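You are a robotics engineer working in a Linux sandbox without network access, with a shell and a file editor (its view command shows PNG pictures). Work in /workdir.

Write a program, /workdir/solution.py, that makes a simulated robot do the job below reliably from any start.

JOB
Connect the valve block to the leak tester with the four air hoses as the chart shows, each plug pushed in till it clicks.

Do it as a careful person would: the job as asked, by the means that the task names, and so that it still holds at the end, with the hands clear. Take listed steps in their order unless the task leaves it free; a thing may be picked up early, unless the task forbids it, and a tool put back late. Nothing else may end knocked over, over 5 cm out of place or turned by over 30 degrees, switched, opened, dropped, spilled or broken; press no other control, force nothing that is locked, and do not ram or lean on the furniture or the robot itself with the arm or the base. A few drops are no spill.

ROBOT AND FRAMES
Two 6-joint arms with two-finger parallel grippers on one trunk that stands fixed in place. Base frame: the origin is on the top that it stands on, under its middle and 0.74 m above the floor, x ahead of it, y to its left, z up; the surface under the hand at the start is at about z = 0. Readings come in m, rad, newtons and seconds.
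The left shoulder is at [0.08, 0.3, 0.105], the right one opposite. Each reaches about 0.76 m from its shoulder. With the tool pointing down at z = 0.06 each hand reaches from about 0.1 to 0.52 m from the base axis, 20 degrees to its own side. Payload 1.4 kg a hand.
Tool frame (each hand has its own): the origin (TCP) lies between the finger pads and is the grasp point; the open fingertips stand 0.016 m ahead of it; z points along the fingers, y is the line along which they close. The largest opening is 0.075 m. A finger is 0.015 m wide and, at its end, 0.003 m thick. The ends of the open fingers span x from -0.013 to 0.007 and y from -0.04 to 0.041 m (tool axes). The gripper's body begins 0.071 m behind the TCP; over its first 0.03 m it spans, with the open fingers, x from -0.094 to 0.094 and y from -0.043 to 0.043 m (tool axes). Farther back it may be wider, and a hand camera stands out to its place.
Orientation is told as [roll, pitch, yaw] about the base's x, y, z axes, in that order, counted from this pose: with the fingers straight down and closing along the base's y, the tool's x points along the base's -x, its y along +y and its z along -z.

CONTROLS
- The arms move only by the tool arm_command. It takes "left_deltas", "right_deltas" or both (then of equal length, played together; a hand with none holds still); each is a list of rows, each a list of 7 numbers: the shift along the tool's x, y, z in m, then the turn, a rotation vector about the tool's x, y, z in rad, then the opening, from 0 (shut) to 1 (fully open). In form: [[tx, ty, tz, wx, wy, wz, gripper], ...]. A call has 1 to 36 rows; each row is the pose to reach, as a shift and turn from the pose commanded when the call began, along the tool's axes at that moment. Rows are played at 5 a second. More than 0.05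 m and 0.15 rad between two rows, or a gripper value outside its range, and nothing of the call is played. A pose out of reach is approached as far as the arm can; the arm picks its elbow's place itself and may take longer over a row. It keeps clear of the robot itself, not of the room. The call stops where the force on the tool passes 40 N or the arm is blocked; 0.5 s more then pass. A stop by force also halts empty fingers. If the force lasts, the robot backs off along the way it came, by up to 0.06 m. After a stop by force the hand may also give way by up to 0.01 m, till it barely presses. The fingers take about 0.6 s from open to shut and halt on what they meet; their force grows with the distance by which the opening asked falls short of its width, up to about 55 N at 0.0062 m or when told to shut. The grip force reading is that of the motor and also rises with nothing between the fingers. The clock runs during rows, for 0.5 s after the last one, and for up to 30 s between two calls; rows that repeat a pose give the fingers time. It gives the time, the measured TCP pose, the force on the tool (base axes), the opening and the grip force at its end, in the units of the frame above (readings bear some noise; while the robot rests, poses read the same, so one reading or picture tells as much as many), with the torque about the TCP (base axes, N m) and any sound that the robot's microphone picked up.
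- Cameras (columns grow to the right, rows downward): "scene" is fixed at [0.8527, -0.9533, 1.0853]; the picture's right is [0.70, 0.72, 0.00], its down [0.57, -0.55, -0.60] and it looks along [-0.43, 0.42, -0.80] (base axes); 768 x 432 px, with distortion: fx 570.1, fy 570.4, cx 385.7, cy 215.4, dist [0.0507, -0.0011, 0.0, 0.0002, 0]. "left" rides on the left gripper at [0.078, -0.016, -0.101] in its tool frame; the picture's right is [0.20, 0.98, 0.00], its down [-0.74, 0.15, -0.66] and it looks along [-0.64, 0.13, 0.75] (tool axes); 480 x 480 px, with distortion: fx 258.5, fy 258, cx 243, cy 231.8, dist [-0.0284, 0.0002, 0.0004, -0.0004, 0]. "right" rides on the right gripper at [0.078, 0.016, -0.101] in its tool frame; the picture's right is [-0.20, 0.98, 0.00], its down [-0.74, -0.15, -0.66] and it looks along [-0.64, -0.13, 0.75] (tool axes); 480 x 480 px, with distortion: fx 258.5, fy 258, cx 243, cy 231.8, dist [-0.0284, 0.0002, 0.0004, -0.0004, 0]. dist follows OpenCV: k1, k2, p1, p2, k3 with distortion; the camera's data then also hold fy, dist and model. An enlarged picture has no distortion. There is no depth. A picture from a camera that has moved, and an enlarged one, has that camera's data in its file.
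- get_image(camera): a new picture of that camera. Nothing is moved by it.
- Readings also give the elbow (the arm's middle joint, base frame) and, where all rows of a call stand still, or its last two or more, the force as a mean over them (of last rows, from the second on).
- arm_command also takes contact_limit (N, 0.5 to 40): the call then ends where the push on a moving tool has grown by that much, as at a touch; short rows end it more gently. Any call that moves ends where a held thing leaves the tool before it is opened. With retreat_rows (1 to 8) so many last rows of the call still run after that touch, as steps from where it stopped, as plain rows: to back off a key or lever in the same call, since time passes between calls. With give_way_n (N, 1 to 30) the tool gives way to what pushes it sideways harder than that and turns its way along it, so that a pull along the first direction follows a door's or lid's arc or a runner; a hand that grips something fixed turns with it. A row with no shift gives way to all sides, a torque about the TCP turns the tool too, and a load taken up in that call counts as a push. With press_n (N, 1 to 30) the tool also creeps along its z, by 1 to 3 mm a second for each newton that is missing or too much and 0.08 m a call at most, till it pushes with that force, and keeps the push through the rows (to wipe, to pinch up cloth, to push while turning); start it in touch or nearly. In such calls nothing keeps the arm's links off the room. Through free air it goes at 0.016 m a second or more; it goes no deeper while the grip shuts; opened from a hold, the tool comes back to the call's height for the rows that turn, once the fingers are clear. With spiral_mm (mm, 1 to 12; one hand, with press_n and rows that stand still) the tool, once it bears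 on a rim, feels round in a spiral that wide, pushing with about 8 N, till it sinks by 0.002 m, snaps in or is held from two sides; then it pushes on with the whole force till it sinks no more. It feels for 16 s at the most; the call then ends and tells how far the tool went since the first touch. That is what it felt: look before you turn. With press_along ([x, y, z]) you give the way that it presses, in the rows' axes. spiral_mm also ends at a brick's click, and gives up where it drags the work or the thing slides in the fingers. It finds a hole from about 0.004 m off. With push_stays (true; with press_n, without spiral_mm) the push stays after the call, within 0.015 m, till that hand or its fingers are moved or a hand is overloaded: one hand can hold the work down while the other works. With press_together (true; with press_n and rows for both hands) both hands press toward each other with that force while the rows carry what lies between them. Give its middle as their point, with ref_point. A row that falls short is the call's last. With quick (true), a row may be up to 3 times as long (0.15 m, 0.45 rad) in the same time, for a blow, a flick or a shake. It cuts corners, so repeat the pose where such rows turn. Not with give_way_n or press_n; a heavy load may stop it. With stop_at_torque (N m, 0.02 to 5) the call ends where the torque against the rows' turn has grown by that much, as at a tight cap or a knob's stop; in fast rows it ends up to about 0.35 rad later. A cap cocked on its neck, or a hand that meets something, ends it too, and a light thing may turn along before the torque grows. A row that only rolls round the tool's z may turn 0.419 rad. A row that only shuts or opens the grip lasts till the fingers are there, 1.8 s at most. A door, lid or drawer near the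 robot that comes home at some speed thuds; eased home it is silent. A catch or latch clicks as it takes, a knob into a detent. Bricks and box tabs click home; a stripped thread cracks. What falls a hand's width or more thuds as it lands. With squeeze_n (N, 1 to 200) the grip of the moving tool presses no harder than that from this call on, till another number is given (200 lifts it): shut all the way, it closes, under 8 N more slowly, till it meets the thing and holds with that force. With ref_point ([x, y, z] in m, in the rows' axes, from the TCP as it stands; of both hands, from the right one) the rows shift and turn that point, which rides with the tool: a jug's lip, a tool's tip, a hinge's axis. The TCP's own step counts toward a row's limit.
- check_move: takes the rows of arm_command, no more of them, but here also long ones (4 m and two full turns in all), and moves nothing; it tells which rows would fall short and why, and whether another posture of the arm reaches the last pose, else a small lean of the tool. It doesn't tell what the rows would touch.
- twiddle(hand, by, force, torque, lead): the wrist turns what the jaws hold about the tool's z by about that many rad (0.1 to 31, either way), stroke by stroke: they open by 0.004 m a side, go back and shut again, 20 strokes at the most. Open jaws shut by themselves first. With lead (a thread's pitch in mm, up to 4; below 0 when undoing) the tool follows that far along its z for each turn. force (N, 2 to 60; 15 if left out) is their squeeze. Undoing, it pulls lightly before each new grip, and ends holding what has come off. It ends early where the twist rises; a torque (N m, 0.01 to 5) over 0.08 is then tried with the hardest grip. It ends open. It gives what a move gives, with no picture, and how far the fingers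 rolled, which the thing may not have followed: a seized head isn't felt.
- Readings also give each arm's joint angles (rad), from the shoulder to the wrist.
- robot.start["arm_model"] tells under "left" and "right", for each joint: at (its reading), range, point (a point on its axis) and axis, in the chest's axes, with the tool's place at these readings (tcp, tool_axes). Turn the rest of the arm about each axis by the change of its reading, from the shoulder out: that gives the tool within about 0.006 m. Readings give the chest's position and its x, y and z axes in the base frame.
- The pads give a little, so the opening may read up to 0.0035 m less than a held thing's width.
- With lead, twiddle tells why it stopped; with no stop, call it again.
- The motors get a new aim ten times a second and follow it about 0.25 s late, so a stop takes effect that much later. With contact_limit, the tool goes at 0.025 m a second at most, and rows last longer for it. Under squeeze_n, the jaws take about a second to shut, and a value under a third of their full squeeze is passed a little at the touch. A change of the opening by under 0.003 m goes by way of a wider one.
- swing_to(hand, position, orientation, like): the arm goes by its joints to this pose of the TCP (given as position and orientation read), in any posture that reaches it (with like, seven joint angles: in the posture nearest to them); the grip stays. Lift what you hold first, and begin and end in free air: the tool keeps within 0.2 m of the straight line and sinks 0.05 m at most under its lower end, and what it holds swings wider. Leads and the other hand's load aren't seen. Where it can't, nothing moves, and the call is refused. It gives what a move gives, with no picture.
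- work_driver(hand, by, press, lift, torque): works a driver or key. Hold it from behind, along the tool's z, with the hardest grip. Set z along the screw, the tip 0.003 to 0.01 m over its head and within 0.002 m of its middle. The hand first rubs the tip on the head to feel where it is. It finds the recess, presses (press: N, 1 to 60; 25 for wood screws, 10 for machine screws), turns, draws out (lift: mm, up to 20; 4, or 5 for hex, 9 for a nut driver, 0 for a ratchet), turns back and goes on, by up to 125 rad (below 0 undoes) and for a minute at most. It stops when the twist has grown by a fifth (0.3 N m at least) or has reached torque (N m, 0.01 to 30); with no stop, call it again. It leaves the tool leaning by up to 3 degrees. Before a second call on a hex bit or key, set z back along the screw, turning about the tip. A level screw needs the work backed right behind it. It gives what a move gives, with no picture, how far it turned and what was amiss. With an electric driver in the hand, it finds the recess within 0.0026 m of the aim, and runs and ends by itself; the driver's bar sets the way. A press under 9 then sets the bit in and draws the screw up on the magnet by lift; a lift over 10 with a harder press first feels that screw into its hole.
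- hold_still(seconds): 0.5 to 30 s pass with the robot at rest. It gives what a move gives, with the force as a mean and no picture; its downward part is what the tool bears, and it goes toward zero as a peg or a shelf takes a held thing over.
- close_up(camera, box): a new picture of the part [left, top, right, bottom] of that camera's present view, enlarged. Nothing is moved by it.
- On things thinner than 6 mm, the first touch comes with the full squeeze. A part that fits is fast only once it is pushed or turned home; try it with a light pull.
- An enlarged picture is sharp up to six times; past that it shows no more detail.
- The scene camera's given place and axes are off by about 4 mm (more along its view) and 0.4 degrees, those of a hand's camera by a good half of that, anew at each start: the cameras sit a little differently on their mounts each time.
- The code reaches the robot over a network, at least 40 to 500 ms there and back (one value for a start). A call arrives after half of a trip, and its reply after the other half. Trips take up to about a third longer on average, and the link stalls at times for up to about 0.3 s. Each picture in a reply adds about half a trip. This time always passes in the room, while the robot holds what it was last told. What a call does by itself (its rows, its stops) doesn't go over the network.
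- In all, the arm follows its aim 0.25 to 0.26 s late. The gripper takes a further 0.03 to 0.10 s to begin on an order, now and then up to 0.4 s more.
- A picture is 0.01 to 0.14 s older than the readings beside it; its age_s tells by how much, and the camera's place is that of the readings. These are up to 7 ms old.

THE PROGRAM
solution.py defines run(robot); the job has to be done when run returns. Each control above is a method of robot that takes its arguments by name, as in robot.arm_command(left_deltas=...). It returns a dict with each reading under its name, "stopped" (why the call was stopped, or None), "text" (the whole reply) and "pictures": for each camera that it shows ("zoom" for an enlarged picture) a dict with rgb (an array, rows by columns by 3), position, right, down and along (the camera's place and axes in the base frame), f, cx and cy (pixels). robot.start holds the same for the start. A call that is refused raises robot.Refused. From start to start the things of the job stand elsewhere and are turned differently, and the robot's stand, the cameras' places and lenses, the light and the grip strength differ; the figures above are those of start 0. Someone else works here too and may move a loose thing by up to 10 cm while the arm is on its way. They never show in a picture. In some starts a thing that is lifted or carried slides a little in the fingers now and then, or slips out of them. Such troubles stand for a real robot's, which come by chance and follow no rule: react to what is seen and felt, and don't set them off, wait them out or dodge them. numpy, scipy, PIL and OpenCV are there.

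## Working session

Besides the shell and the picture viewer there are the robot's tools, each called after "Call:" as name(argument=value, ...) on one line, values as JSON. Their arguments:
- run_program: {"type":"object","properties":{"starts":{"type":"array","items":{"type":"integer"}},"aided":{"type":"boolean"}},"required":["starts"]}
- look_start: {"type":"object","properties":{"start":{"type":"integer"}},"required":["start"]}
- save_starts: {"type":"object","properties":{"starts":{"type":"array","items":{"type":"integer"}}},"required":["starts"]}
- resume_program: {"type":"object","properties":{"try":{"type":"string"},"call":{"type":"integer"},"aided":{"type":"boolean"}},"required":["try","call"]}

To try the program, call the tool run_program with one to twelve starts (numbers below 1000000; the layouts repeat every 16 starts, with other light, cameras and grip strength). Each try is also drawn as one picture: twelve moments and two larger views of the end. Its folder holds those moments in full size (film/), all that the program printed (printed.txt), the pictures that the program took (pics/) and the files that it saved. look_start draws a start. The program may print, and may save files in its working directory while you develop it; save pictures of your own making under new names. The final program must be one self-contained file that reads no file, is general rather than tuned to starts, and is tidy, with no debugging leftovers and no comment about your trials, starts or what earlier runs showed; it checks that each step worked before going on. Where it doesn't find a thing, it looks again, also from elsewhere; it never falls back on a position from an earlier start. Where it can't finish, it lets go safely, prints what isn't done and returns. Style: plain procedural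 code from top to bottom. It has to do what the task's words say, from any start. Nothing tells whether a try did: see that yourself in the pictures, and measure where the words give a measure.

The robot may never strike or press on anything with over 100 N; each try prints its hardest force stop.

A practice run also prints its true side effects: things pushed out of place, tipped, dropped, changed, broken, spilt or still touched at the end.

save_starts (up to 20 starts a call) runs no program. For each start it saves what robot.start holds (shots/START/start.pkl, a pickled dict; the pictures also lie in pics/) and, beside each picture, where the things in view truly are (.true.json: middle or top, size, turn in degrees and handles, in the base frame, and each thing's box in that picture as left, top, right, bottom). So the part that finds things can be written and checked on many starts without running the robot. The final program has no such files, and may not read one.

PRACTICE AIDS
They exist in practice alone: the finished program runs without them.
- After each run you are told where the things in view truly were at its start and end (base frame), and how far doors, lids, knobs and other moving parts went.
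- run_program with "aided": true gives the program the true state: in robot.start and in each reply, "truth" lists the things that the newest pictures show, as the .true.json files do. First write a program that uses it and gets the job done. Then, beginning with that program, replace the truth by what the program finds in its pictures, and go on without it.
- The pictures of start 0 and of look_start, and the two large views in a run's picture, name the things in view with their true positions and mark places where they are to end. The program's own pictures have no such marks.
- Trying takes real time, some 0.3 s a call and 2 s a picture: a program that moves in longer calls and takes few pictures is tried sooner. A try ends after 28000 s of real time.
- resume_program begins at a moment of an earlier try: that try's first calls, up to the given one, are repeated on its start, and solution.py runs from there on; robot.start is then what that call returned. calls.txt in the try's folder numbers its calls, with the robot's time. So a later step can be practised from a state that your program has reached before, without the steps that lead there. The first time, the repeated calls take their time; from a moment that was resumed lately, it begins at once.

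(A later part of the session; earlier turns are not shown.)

View /workdir/view/a.png

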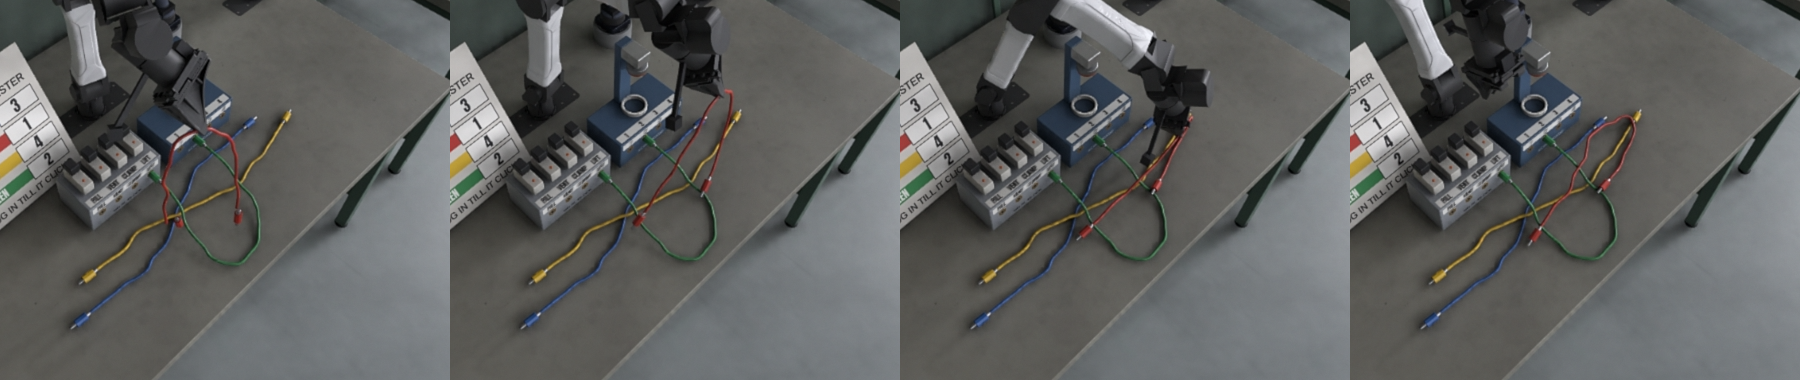

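```bash
cd /workdir/dev; ls; wc -l p*.py; cat build.sh; cat x.py; cat dbg.py
```

```text
T_tester.npy
T_valve.npy
base.py
build.sh
cal.pkl
cal0.py
cal1.py
cal2.py
cands.pkl
dbg.py
e1.py
e2.py
e3.py
e4.py
e5.py
e6.py
e7.py
e8.py
ed.py
film.py
fix1.py
fix10.py
fix11.py
fix12.py
fix13.py
fix2.py
fix3.py
fix4.py
fix5.py
fix6.py
fix7.py
fix8.py
fix9.py
ins.py
kin.py
lab.py
lab_emb.py
layouts.pkl
lib.py
log.txt
mklabels.py
mkres.py
mont.py
old
old_p1.py
old_p2.py
p0_labels.py
p1_geom.py
p2_motion.py
p3_vision.py
p4_scene.py
p5_plan.py
p6_job.py
plug.py
polys.pkl
res.py
rows.pkl
sl.sh
st.sh
step.sh
t1.py
t10.py
t11.py
t12.py
t13.py
t14.py
t15.py
t16.py
t17.py
t18.py
t19.py
t2.py
t20.py
t21.py
t22.py
t23.py
t24.py
t25.py
t26.py
t27.py
t28.py
t29.py
t3.py
t30.py
t31.py
t32.py
t33.py
t34.py
t35.py
t36.py
t37.py
t38.py
t39.py
t4.py
t40.py
t41.py
t42.py
t43.py
t44.py
t45.py
t46.py
t47.py
t48.py
t49.py
t5.py
t50.py
t51.py
t52.py
t53.py
t54.py
t55.py
t56.py
t57.py
t58.py
t6.py
t7.py
t8.py
t9.py
top.py
tr.py
unitobs.pkl
views.pkl
x.py
x1.py
x2.py
x3.py
    93 p0_labels.py
   204 p1_geom.py
   178 p2_motion.py
   338 p3_vision.py
   116 p4_scene.py
   394 p5_plan.py
   536 p6_job.py
    63 plug.py
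  1922 total
#!/bin/bash
# build.sh [extra files]: solution.py from the parts
cd /workdir/dev; cat p1_geom.py p2_motion.py p0_labels.py p3_vision.py p4_scene.py p5_plan.py p6_job.py "$@" > ../solution.py; python3 -m py_compile ../solution.py; python3 -m pyflakes ../solution.py 2>/dev/null
MAXSTEPS=30


import builtins, pickle, time, traceback
LOG=open('log.txt','w'); T0=time.time()
def log(*a): builtins.print(*a,file=LOG,flush=True)
def mm(v): return (np.asarray(v)*1000).round(1).tolist()
def deg(R): return np.degrees(turn_of(R)).round(1).tolist()
NSNAP=[0]; TRUTH={}; NCALL=[0]; STEPS=[0]; MAXSTEPS=99
_call=call; LAST={}; _look=look
def look(bot,camera,box=None):
    p=_look(bot,camera,box); NSNAP[0]+=1; name='%03d_%s%s'%(NSNAP[0],camera[0],'' if box is None else 'z'); q=dict(p); q.pop('rgb')
    pickle.dump(dict(pic=q,read={k:v for k,v in bot['reading'].items() if k not in('pictures','arm_model','truth')},truth=LAST['r'].get('truth'),mount=bot['mount'],shift=np.zeros(3),row=bot['row'],chart=bot['chart'],done=dict(bot['done']),at={h:bot['arm'][h]['at'] for h in HANDS}),open(name+'.pkl','wb'))
    cv2.imwrite(name+'.png',p['rgb'][:,:,::-1]); log('    #%d pic'%NCALL[0],name,'')
    if any('snap' not in e and 'heard' in e for e in LAST['extra']): log('!! ',LAST['extra'])
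    return p
def call(bot,control,**a):
    t=time.time(); r=_call(bot,control,**a); NCALL[0]+=1
    if r.get('truth'): TRUTH['now']=r['truth']
    extra=[l[:230] for l in r['text'].split('\n') if not l.startswith(('left_','right_','chest','clock','right joints','left joints','stops so far'))]
    if control in('get_image','close_up'): LAST.update(r=r,extra=extra)
    else:
        h=a.get('hand') or ('left' if 'left_deltas' in a else 'right')
        log('    #%d t=%.1f (%.0fs) %s %s n=%d'%(NCALL[0],r['clock'],time.time()-t,control[:5],h[0],len(a.get(h+'_deltas',[]))),mm(bot['pose'][h][0]),'F',r[h+'_force'],'op',r[h+'_opening'],extra or '')
        if any('snap' not in e and not e.startswith('hardest press') for e in extra): log('!! ',extra)
    return r
_nudge=nudge
def nudge(bot,hand,position,R,*a,**k):
    q0=bot['q'][hand]; ok=_nudge(bot,hand,position,R,*a,**k); p,A=bot['pose'][hand]; q=inverse(bot['arm'][hand],p,A)
    log('      nudge miss',mm(p-position),deg(A@R.T),'dq',((q-q0)*1000).round().astype(int).tolist(),'trail',((bot['aim'][hand]-q)*1000).round().astype(int).tolist(),'q',q.round(2).tolist())
    return ok
def true_near(p):
    T=[t for t in TRUTH.get('now',[]) if t['name'].endswith('hose plug')]
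    t=min(T,key=lambda t:np.linalg.norm(np.array(t['centre'])-p),default=None)
    return ('true',t['name'][0],mm(t['centre']),t['tilt']) if t else ''
def watch(name,show,indent='  '):
    f=globals()[name]
    def g(*a,**k):
        r=f(*a,**k)
        try: log(indent+name,*show(r,*a))
        except Exception: log(indent+name,'?',traceback.format_exc()[-200:])
        return r
    globals()[name]=g
def thing_s(t): return t and '%s %s %d deg %.2f b%.2f'%(t['colour'],mm(t['centre'][:2]),np.degrees(t['heading']),t.get('score',0),t['behind'])
def pose_s(R): return 'R(h,p,r)=%s'%np.degrees(Rotation.from_matrix(R@TOOL_DOWN).as_euler('ZXY'))[[0,2,1]].__add__([180,0,0]).round().tolist()
watch('locate_units',lambda r,bot:[r,bot['row'] and mm(bot['row'][0]),bot['row'] and deg(bot['row'][1]),mm(bot['scene shift'])],'')
watch('calibrate',lambda r,bot,h:[h,((UPRIGHT-bot['arm'][h]['at'])*1000).round().tolist()],'')
watch('learn_wiring',lambda r,bot:[r,bot['chart'] and mm(bot['chart'][0])],'')
watch('survey',lambda r,bot,c:[c]+['%s(%d,%d,%d,%.2f)'%(k[0],*(1000*p['centre'][:2]),np.degrees(p['heading']),p['score']) for k,v in bot['plugs'].items() for p in v]+['%s<%s'%(k[0],''.join(c[0] for c in v)) for k,v in bot['across'].items() if v],'')
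_plan=plan_step
def plan_step(*a):
    r=_plan(*a)
    if r: log('plan_step',*PS(r))
    return r
PS=(lambda r,*a:[r and (r[:2],r[2]['hand'],'cost %.2f op %.3f'%(r[2]['cost'],r[2]['opening']),thing_s(r[2]['thing']),pose_s(r[2]['pose'][1]),'-> roll %d'%np.degrees(r[3]) if r[1]=='plug in' else '-> %s %s'%(mm(r[3][-1][0]),pose_s(r[3][-1][1])))])
watch('sight',lambda r,bot,h,t,rad:[thing_s(r),true_near(t['centre'])])
watch('grip_on_bench',lambda r,bot,h,p,*a:[r,bot['reading'][h+'_opening'],'dz',mm(bot['pose'][h][0]-p),'F',bot['reading'][h+'_force']])
watch('find_held_plug',lambda r,*a:[mm(r[0][0]),deg(r[0][1]),'share %.2f'%r[1]],'    ')
watch('gripped_plug',lambda r,*a:[r and 'tip %s pitch %.1f ahead %.1f'%(mm(r[0]),np.degrees(r[1]),r[2]*1000)])
watch('sight_port',lambda r,bot,t:[r,mm(tip_place(bot,t)),'unit',mm(t['unit'][0]),deg(t['unit'][1]),'roll %d'%np.degrees(t['roll']),true_near(bot['pose'][t['hand']][0])])
watch('find_label',lambda r,*a:['%.2f n%d'%(max(SH),len(SH)),SH.clear() or ''],'    ')
SH=[]
_fl=fit_label
def fit_label(*a):
    r=_fl(*a)
    if len(a)>3: SH.append(r[1])
    return r
watch('bear',lambda r,bot,t,p,f:[f,mm(r),bot['reading'][t['hand']+'_force'],'clicks',bot['clicks']])
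for n in('take','line_up','push_home','plug_in','put_back','lay_down'): watch(n,lambda r,*a:[r],' ')
watch('check_ports',lambda r,bot:[len(bot['done']),bot['slid']],'')
watch('press_again',lambda r,bot,*a:[a],'')
watch('travel',lambda r,*a:[r],'    ')
watch('do_step',lambda r,bot,*a:[not bot['failed'],'t=%.0f real=%.0f call=%d'%(bot['reading']['clock'],time.time()-T0,NCALL[0])],'')
BOT=[]; _mb=make_bot
def make_bot(r):
    BOT.append(_mb(r)); return BOT[0]
_next=next_step
def next_step(*a):
    STEPS[0]+=1
    return _next(*a) if STEPS[0]<=MAXSTEPS else None
_run=run
def run(robot):
    try:
        _run(robot); survey(BOT[0],'scene'); log('final')
    except Exception: log(traceback.format_exc()); builtins.print('crashed')
```

```bash
cd /workdir/dev; cat p1_geom.py p2_motion.py
```

```text
"""Connect the valve block to the leak tester with four air hoses, as the chart shows.

A hand plugs in with its camera over the label strip of the unit. A plug that cannot be taken in the grip
needed for that is first laid down somewhere handier, by whichever hand reaches it.
"""
import itertools

import cv2
import numpy as np
from scipy.sparse import csgraph
from scipy.spatial import KDTree
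from scipy.spatial.transform import Rotation

# ---------------------------------------------------------------- geometry

AHEAD, SIDE, UP = np.eye(3)
TOOL_DOWN = np.diag([-1.0, 1.0, -1.0])

PORT_STEP = 0.046       # between the ports of a unit; from one unit to the other it is twice that
PORT_HEIGHT = 0.045
PORT_PLACES = PORT_STEP * np.array([-1.5, -0.5, 0.5, 1.5])
PORTS = {"valve": ["FILL", "VENT", "CLAMP", "LIFT"], "tester": ["1", "2", "3", "4"]}
UNIT_PLACES = {"valve": -2.5 * PORT_STEP, "tester": 2.5 * PORT_STEP}

# What each unit fills, as low and high corners in its frame: from the middle of its ports, x out of its face.
UNIT_BOXES = {
    "valve": [((-0.11, -0.1, -0.05), (0.0, 0.1, 0.037)),
              ((-0.105, -0.085, 0.0), (-0.028, 0.085, 0.06)),
              ((-0.105, -0.085, 0.0), (-0.073, 0.085, 0.086))],
    "tester": [((-0.11, -0.1, -0.05), (0.0, 0.1, 0.037)),
               ((-0.11, -0.018, 0.0), (-0.09, 0.018, 0.204)),
               ((-0.11, -0.022, 0.153), (-0.036, 0.022, 0.204))],
}


def unit(v):
    return np.asarray(v, float) / max(np.linalg.norm(v), 1e-12)


def wrap(angle):
    return (angle + np.pi) % (2 * np.pi) - np.pi


def level(heading):
    """Level unit vectors with these headings."""
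    return np.stack([np.cos(heading), np.sin(heading), np.zeros_like(heading, float)], -1)


def heading_of(v):
    return np.arctan2(v[..., 1], v[..., 0])


def turn(vector):
    """Rotation matrix of a rotation vector."""
    return cv2.Rodrigues(np.asarray(vector, float))[0]


def turn_of(matrix):
    """Rotation vector of a rotation matrix."""
    return Rotation.from_matrix(matrix).as_rotvec()


def turns(axis, angles):
    """Rotation matrices about one axis."""
    cross, angles = np.cross(np.eye(3), axis), np.asarray(angles, float)[..., None, None]
    return np.eye(3) + np.sin(angles) * cross + (1 - np.cos(angles)) * cross @ cross


def applied(matrices, vectors):
    return (matrices @ np.asarray(vectors, float)[..., None])[..., 0]


def placed(pose, points):
    """Points given in a pose's frame. A pose is a pair: origin and axes."""
    return pose[0] + np.asarray(points, float) @ pose[1].T


def chained(frame, pose):
    return placed(frame, pose[0]), frame[1] @ pose[1]


def relative(pose, frame):
    """The pose as seen from the frame."""
    return frame[1].T @ (pose[0] - frame[0]), frame[1].T @ pose[1]


def combinations(*values):
    """One array for each list of values, which together run through all their combinations."""
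    return [grid.ravel() for grid in np.meshgrid(*values, indexing="ij")]


def camera_axes(pic):
    return np.array([pic["right"], pic["down"], pic["along"]]).T


def camera_pose(pic):
    return np.array(pic["position"]), Rotation.from_matrix(camera_axes(pic)).as_matrix()


def tool_axes(heading, pitch=0.0, roll=0.0):
    """Tool over a level line: camera side toward heading, fingers pitched that way, then rolled about the line."""
    return turns(UP, np.asarray(heading) - np.pi) @ turns(AHEAD, roll) @ turns(SIDE, pitch) @ TOOL_DOWN


# ---------------------------------------------------------------- arm model

JOINTS = [0, 1, 3, 4, 5, 6]
UPRIGHT = np.array([0, 0, 0, 0, np.pi / 2, 0])      # joint angles with the arm and the tool straight up
LIMIT_MARGIN = 0.015
ROOM_BEHIND = 0.125                                 # between the robot's axis and the back of the bench
STRAIGHTEST_ELBOW = 0.58
ELBOW_RESERVE = np.array([0, 0, 0.06, 0, 0, 0])     # left out of plans, for corrections


def arm_model(start, hand):
    given = start["arm_model"][hand]
    chest = np.array(start["chest position"])
    low, high = np.array(given["range"])[JOINTS].T
    arm = {"at": np.array(given["at"])[JOINTS], "low": low + LIMIT_MARGIN, "high": high - LIMIT_MARGIN,
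           "points": np.array(given["point"])[JOINTS] + chest,
           "axes": np.array([unit(given["axis"][j]) for j in JOINTS]),
           "tcp": np.array(given["tcp"]) + chest, "camera": [0.078, 0.016 if hand == "right" else -0.016, -0.101],
           "tool": Rotation.from_matrix(np.array(given["tool_axes"]).T).as_matrix()}
    arm["low"][2] = STRAIGHTEST_ELBOW
    arm["tcp"], arm["tool"], arm["points"], arm["axes"] = forward(arm, UPRIGHT)
    arm["at"] = UPRIGHT
    return arm


def forward(arm, q):
    """TCP, tool axes, and a point on and the axis of each joint, for one or many sets of joint angles."""
    q = np.asarray(q, float)
    R, shift = np.broadcast_to(np.eye(3), q.shape[:-1] + (3, 3)), np.zeros(3)
    points, axes = [], []
    for k, (point, axis) in enumerate(zip(arm["points"], arm["axes"])):
        points.append(R @ point + shift)
        axes.append(R @ axis)
        R = R @ turns(axis, q[..., k] - arm["at"][k])
        shift = points[-1] - R @ point
    return R @ arm["tcp"] + shift, R @ arm["tool"], np.stack(points, -2), np.stack(axes, -2)


def inverse(arm, position, R):
    """Joint angles for one or many poses, limits aside. Out of reach, the elbow comes out straight."""
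    base, shoulder, elbow, pitch_joint, yaw_joint, roll_joint = arm["points"]
    wrist_up = np.r_[roll_joint[:2], yaw_joint[2]]
    R = R @ arm["tool"].T
    wrist = position - R @ (arm["tcp"] - wrist_up) - base
    azimuth = heading_of(wrist)
    R = turns(UP, -azimuth) @ R
    pitch = np.arctan2(R[..., 0, 2], R[..., 2, 2]) % (2 * np.pi)
    yaw, roll = -np.arcsin(np.clip(R[..., 1, 2], -1, 1)), np.arctan2(R[..., 1, 0], R[..., 1, 1])
    upper, fore, hand, offset = [v[2] + 1j * v[0] for v in (elbow - shoulder, pitch_joint - elbow,
                                                           wrist_up - pitch_joint, shoulder - base)]
    reach = wrist[..., 2] + 1j * np.hypot(wrist[..., 0], wrist[..., 1]) - offset - hand * np.exp(1j * pitch)
    cosine = (np.abs(reach) ** 2 - abs(upper) ** 2 - abs(fore) ** 2) / (2 * abs(upper * fore))
    bend = np.arccos(np.clip(cosine, -1, 1)) - np.angle(fore / upper)
    lean = np.angle(reach / (upper + fore * np.exp(1j * bend)))
    signs = np.sign(arm["axes"][range(6), [2, 1, 1, 1, 0, 2]])
    return arm["at"] + signs * np.stack([azimuth, lean, bend, pitch - lean - bend, yaw, roll], -1)


def slack(arm, q):
    """By how much the joint nearest to a limit stays inside it."""
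    return np.minimum(q - arm["low"], arm["high"] - q).min(-1)


def fingertip_drop(R, opening):
    """How far the lowest corner of the fingers' ends lies below the TCP."""
    return np.maximum(-0.006 * R[..., 2, 0], 0.004 * R[..., 2, 0]) + (opening / 2 + 0.002) * np.abs(R[..., 2, 1]) \
        - 0.016 * R[..., 2, 2]


def arm_spheres(arm, q, opening):
    """Centres and radii of spheres that cover the arm."""
    tcp, tool, points, axes = forward(arm, q)
    half, hand = opening / 2, [arm["camera"] + [0.019], [0.04, 0, -0.118, 0.018], [-0.044, 0, -0.13, 0.035]]
    for side in (-1, 1):
        hand += [[0.001, side * half, 0.011, 0.005], [-0.001, side * (half + 0.002), -0.005, 0.007],
                 [-0.002, side * (half + 0.005), -0.02, 0.008], [-0.028, side * (half + 0.005), -0.024, 0.008]]
        hand += [[x, side * (half + 0.019), z, 0.011] for x, z in
                 ((-0.004, -0.042), (-0.004, -0.062), (-0.045, -0.05), (-0.085, -0.065))]
        hand += [[x, side * 0.03, -0.088, 0.016] for x in (-0.008, -0.045, -0.08)]
    hand = np.array(hand)
    shoulder, elbow, pitch_joint, yaw_joint = (points[..., k:k + 1, :] for k in (1, 2, 3, 4))
    centres = [tcp[..., None, :] + hand[:, :3] @ np.swapaxes(tool, -1, -2),
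               shoulder + (elbow - shoulder) * np.linspace(0.3, 1, 8)[:, None],
               elbow + (pitch_joint - elbow) * np.linspace(0.15, 1, 7)[:, None],
               yaw_joint + axes[..., 4:5, :] * np.array([[-0.04], [0.0], [0.04]])]
    return np.concatenate(centres, -2), np.r_[hand[:, 3], [0.06] * 8, [0.05] * 7, [0.04] * 3]


def clearance(arm, q, opening, boxes):
    """Least distance of the arm from the boxes (frame, low corner, high corner), the wall and the bench."""
    centres, radii = arm_spheres(arm, q, opening)
    least = np.min((centres[..., 2] - radii)[..., radii > 0.0075], axis=-1)      # the fingertips may touch the bench
    least = np.minimum(least, np.min(centres[..., 0] - radii, axis=-1) + ROOM_BEHIND)
    for frame, low, high in boxes:
        local = (centres - frame[0]) @ frame[1]
        outside = np.maximum(np.maximum(low - local, local - high), 0)
        least = np.minimum(least, np.min(np.linalg.norm(outside, axis=-1) - radii, axis=-1))
    return least


# ---------------------------------------------------------------- motion

HANDS = ("left", "right")
FULL_OPENING = 0.075
JOINT_STIFFNESS = np.array([80.0, 80.0, 80.0, 10.0, 10.0, 10.0])
JOINT_PLAY = np.array([0.008, 0.024, 0.015, 0.018, 0.016, 0.020])   # how far friction lets each joint trail
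PARKED = np.array([0, -0.42, 1.85, 1.47, np.pi / 2, 0])


def make_bot(robot):
    """The robot and what is known of it and of the bench.

    For each hand, "q" holds the joint angles as read and "aim" as commanded. "model" turns them into the poses
    of readings and commands, "arm" into true poses, such as "pose".
    """
    start = robot.start
    bot = {"robot": robot, "reading": start, "clicks": 0, "q": {}, "aim": {}, "pose": {},
           "row": None, "chart": None, "scene shift": np.zeros(3),
           "done": {}, "seated": {}, "slid": [], "tries": [], "moved": None, "failed": [], "missed": [], "reversed": [],
           "model": {hand: arm_model(start, hand) for hand in HANDS},
           "arm": {hand: arm_model(start, hand) for hand in HANDS},
           "mount": {hand: relative(read_pose(start, hand), camera_pose(start["pictures"][hand])) for hand in HANDS},
           "opening": {hand: FULL_OPENING for hand in HANDS}, "bumps": {hand: [] for hand in HANDS},
           "held": {hand: (usual_tip(GRIP_PITCH), GRIP_PITCH) for hand in HANDS},
           "lag": {hand: np.array([-JOINT_PLAY, JOINT_PLAY]) for hand in HANDS}}
    for hand in HANDS:
        note_pose(bot, hand, read_pose(start, hand))
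    return bot


def read_pose(reading, hand):
    R = Rotation.from_euler("xyz", reading[hand + "_orientation"]).as_matrix() @ TOOL_DOWN
    return np.array(reading[hand + "_position"]), R


def note_pose(bot, hand, pose):
    bot["q"][hand] = inverse(bot["model"][hand], *pose)
    bot["pose"][hand] = forward(bot["arm"][hand], bot["q"][hand])[:2]


def call(bot, control, **arguments):
    reply = getattr(bot["robot"], control)(**arguments)
    if "right_position" in reply:
        bot["reading"] = reply
        for hand in HANDS:
            note_pose(bot, hand, read_pose(reply, hand))
    heard = [line for line in reply["text"].splitlines() if line.startswith("heard")]
    bot["clicks"] += any("snap" in line or "click" in line for line in heard)
    return reply


def reset_aims(bot):
    """Make the commanded poses known again, which a stop changes for both hands: rows count from them."""
    for hand in HANDS:
        position, R = read_pose(bot["reading"], hand)
        bot["aim"][hand] = inverse(bot["model"][hand], position, R)
        try:
            call(bot, "swing_to", hand=hand, position=position.tolist(), like=bot["reading"][hand + "_joint angles"],
                 orientation=Rotation.from_matrix(R @ TOOL_DOWN).as_euler("xyz").tolist())
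        except bot["robot"].Refused:
            pass


def play(bot, hand, steps, opening=None):
    """Command these joint angles, one set a row. Returns whether all of them were played."""
    if opening is not None:
        bot["opening"][hand] = opening
    model, grip = bot["model"][hand], float(np.clip(bot["opening"][hand] / FULL_OPENING, 0, 1))
    for first in range(0, len(steps), 36):
        part, start = steps[first:first + 36], forward(model, bot["aim"][hand])[:2]
        moves = [relative(forward(model, q)[:2], start) for q in part]
        reply = call(bot, "arm_command",
                     **{hand + "_deltas": [[*shift.tolist(), *turn_of(R).tolist(), grip] for shift, R in moves]})
        if reply["stopped"] or hand + " hand out of reach" in reply["text"]:
            reset_aims(bot)
            return False
        bot["aim"][hand] = part[-1]
    return True


def play_route(bot, hand, route, opening=None):
    """Go through the joint angles, in rows short enough to be accepted."""
    model, steps = bot["model"][hand], [bot["aim"][hand]]
    for goal in np.clip(route, model["low"] - ELBOW_RESERVE, model["high"]):
        for count in range(2, 100):
            leg = np.linspace(steps[-1], goal, count)
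            tcp, R = forward(model, leg)[:2]
            cosines = (np.sum(R[1:] * R[:-1], axis=(1, 2)) - 1) / 2
            if np.linalg.norm(np.diff(tcp, axis=0), axis=1).max() < 0.048 and cosines.min() > np.cos(0.145):
                break
        steps += list(leg[1:])
    return play(bot, hand, steps[1:], opening)


def straight_route(arm, start, goal, step):
    """Joint angles along the straight line from one pose to another."""
    spin = turn_of(goal[1] @ start[1].T)
    count = int(max(1, np.ceil(np.linalg.norm(goal[0] - start[0]) / step), np.ceil(np.linalg.norm(spin) / 0.13)))
    return [inverse(arm, start[0] + (goal[0] - start[0]) * s, turn(spin * s) @ start[1])
            for s in np.arange(1, count + 1) / count]


def set_opening(bot, hand, opening):
    play(bot, hand, [bot["aim"][hand]], opening)
    return bot["reading"][hand + "_opening"]


def nudge(bot, hand, position, R, step=0.01, learn=True):
    """Short straight move to a pose. Each joint is led by as much as it was last seen to trail."""
    lag, route = bot["lag"][hand], straight_route(bot["arm"][hand], bot["pose"][hand], (position, R), step)
    change = route[-1] - bot["q"][hand]
    moving, way = np.abs(change) > 0.0015, (change > 0).astype(int)
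    lead = np.where(moving, lag[way, range(6)], bot["aim"][hand] - bot["q"][hand])
    done = play_route(bot, hand, [q + lead for q in route + route[-1:]])
    if np.linalg.norm(bot["pose"][hand][0] - position) > 0.02 and np.linalg.norm(bot["reading"][hand + "_force"]) > 12:
        return False      # something holds the hand back
    if done and learn:
        usual = (2 * way - 1) * JOINT_PLAY
        trail = np.clip(bot["aim"][hand] - bot["q"][hand], usual - JOINT_PLAY, usual + JOINT_PLAY)
        lag[way[moving], np.flatnonzero(moving)] = trail[moving]
    return done


def rise(bot, hand, height=0.05):
    """Lift the hand straight up or, too far out for that, by the shoulder."""
    arm, (position, R) = bot["arm"][hand], bot["pose"][hand]
    if slack(arm, inverse(arm, position + UP * height, R) + ELBOW_RESERVE / 2) > 0:
        return nudge(bot, hand, position + UP * height, R, 0.02, learn=False)
    return play_route(bot, hand, [resting(bot, hand) - [0, 2.2 * height + JOINT_PLAY[1], 0, 0, 0, 0]])


def resting(bot, hand):
    """Joint angles to command so that the arm stays where it is without pushing."""
    return bot["q"][hand] + bot["lag"][hand].mean(0)


def lean(arm, q, point, force):
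    """Joint angles to command so that the soft arm, resting at q, pushes with that force at that point."""
    _, _, points, axes = forward(arm, q)
    return q + np.cross(axes, point - points) @ force / JOINT_STIFFNESS


def travel(bot, hand, goal, opening=None):
    """Go to these joint angles through free air, by the shortest of many routes that keeps off everything."""
    arm, random = bot["arm"][hand], np.random.default_rng(0)
    start, daring = bot["aim"][hand], np.linspace(0, 1, 240)[:, None, None]
    shares = (1 - daring) * [[1 / 3], [2 / 3]] + daring * np.sort(random.uniform(size=(240, 2, 6)), axis=1)
    detours = daring * random.uniform([-0.3, -0.6, -0.8, -0.3, 0, 0], [0.2, 0.2, 0.3, 0.3, 0, 0], (240, 2, 6))
    vias = np.clip(start + (goal - start) * shares + detours, arm["low"], arm["high"])
    corners = np.concatenate([start + 0 * daring, vias, goal + 0 * daring], axis=1)
    q = np.array([np.interp(np.linspace(0, 3, 28), range(4), weights) for weights in np.eye(4)]).T @ corners
    tcp = forward(arm, q)[0]
    clear = clearance(arm, q, max(opening or 0, bot["opening"][hand], PLUG_WIDTH), obstacles(bot))
    clear = np.minimum(clear, tcp[..., 2] - 0.04)
    for bump in bot["bumps"][hand]:
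        clear = np.minimum(clear, 0.1 * np.abs(q - bump)[..., :3].max(-1) - 0.01)
    wanted = np.minimum(0.035, np.minimum(*[clear[0, k] + 0.25 * np.linalg.norm(tcp - tcp[0, k], axis=-1)
                                            for k in (0, -1)]))
    length = np.linalg.norm(np.diff(tcp, axis=1), axis=-1).sum(1) + 0.1 * np.abs(np.diff(q, axis=1)).max(-1).sum(1)
    best = np.argmin(length + 30 * np.maximum(wanted - clear, 0).max(1))
    if clear[best].min() < min(0, *clear[0, [0, -1]]) - 0.003:
        return False
    arrived = play_route(bot, hand, corners[best, 1:], opening)
    if not arrived:
        bot["bumps"][hand].append(bot["q"][hand])
    return arrived


def park(bot, hand):
    if np.abs(bot["aim"][hand] - PARKED).max() > 0.05 and not travel(bot, hand, PARKED) and rise(bot, hand):
        travel(bot, hand, PARKED)


def park_both(bot):
    for hand in HANDS:
        park(bot, hand)
```

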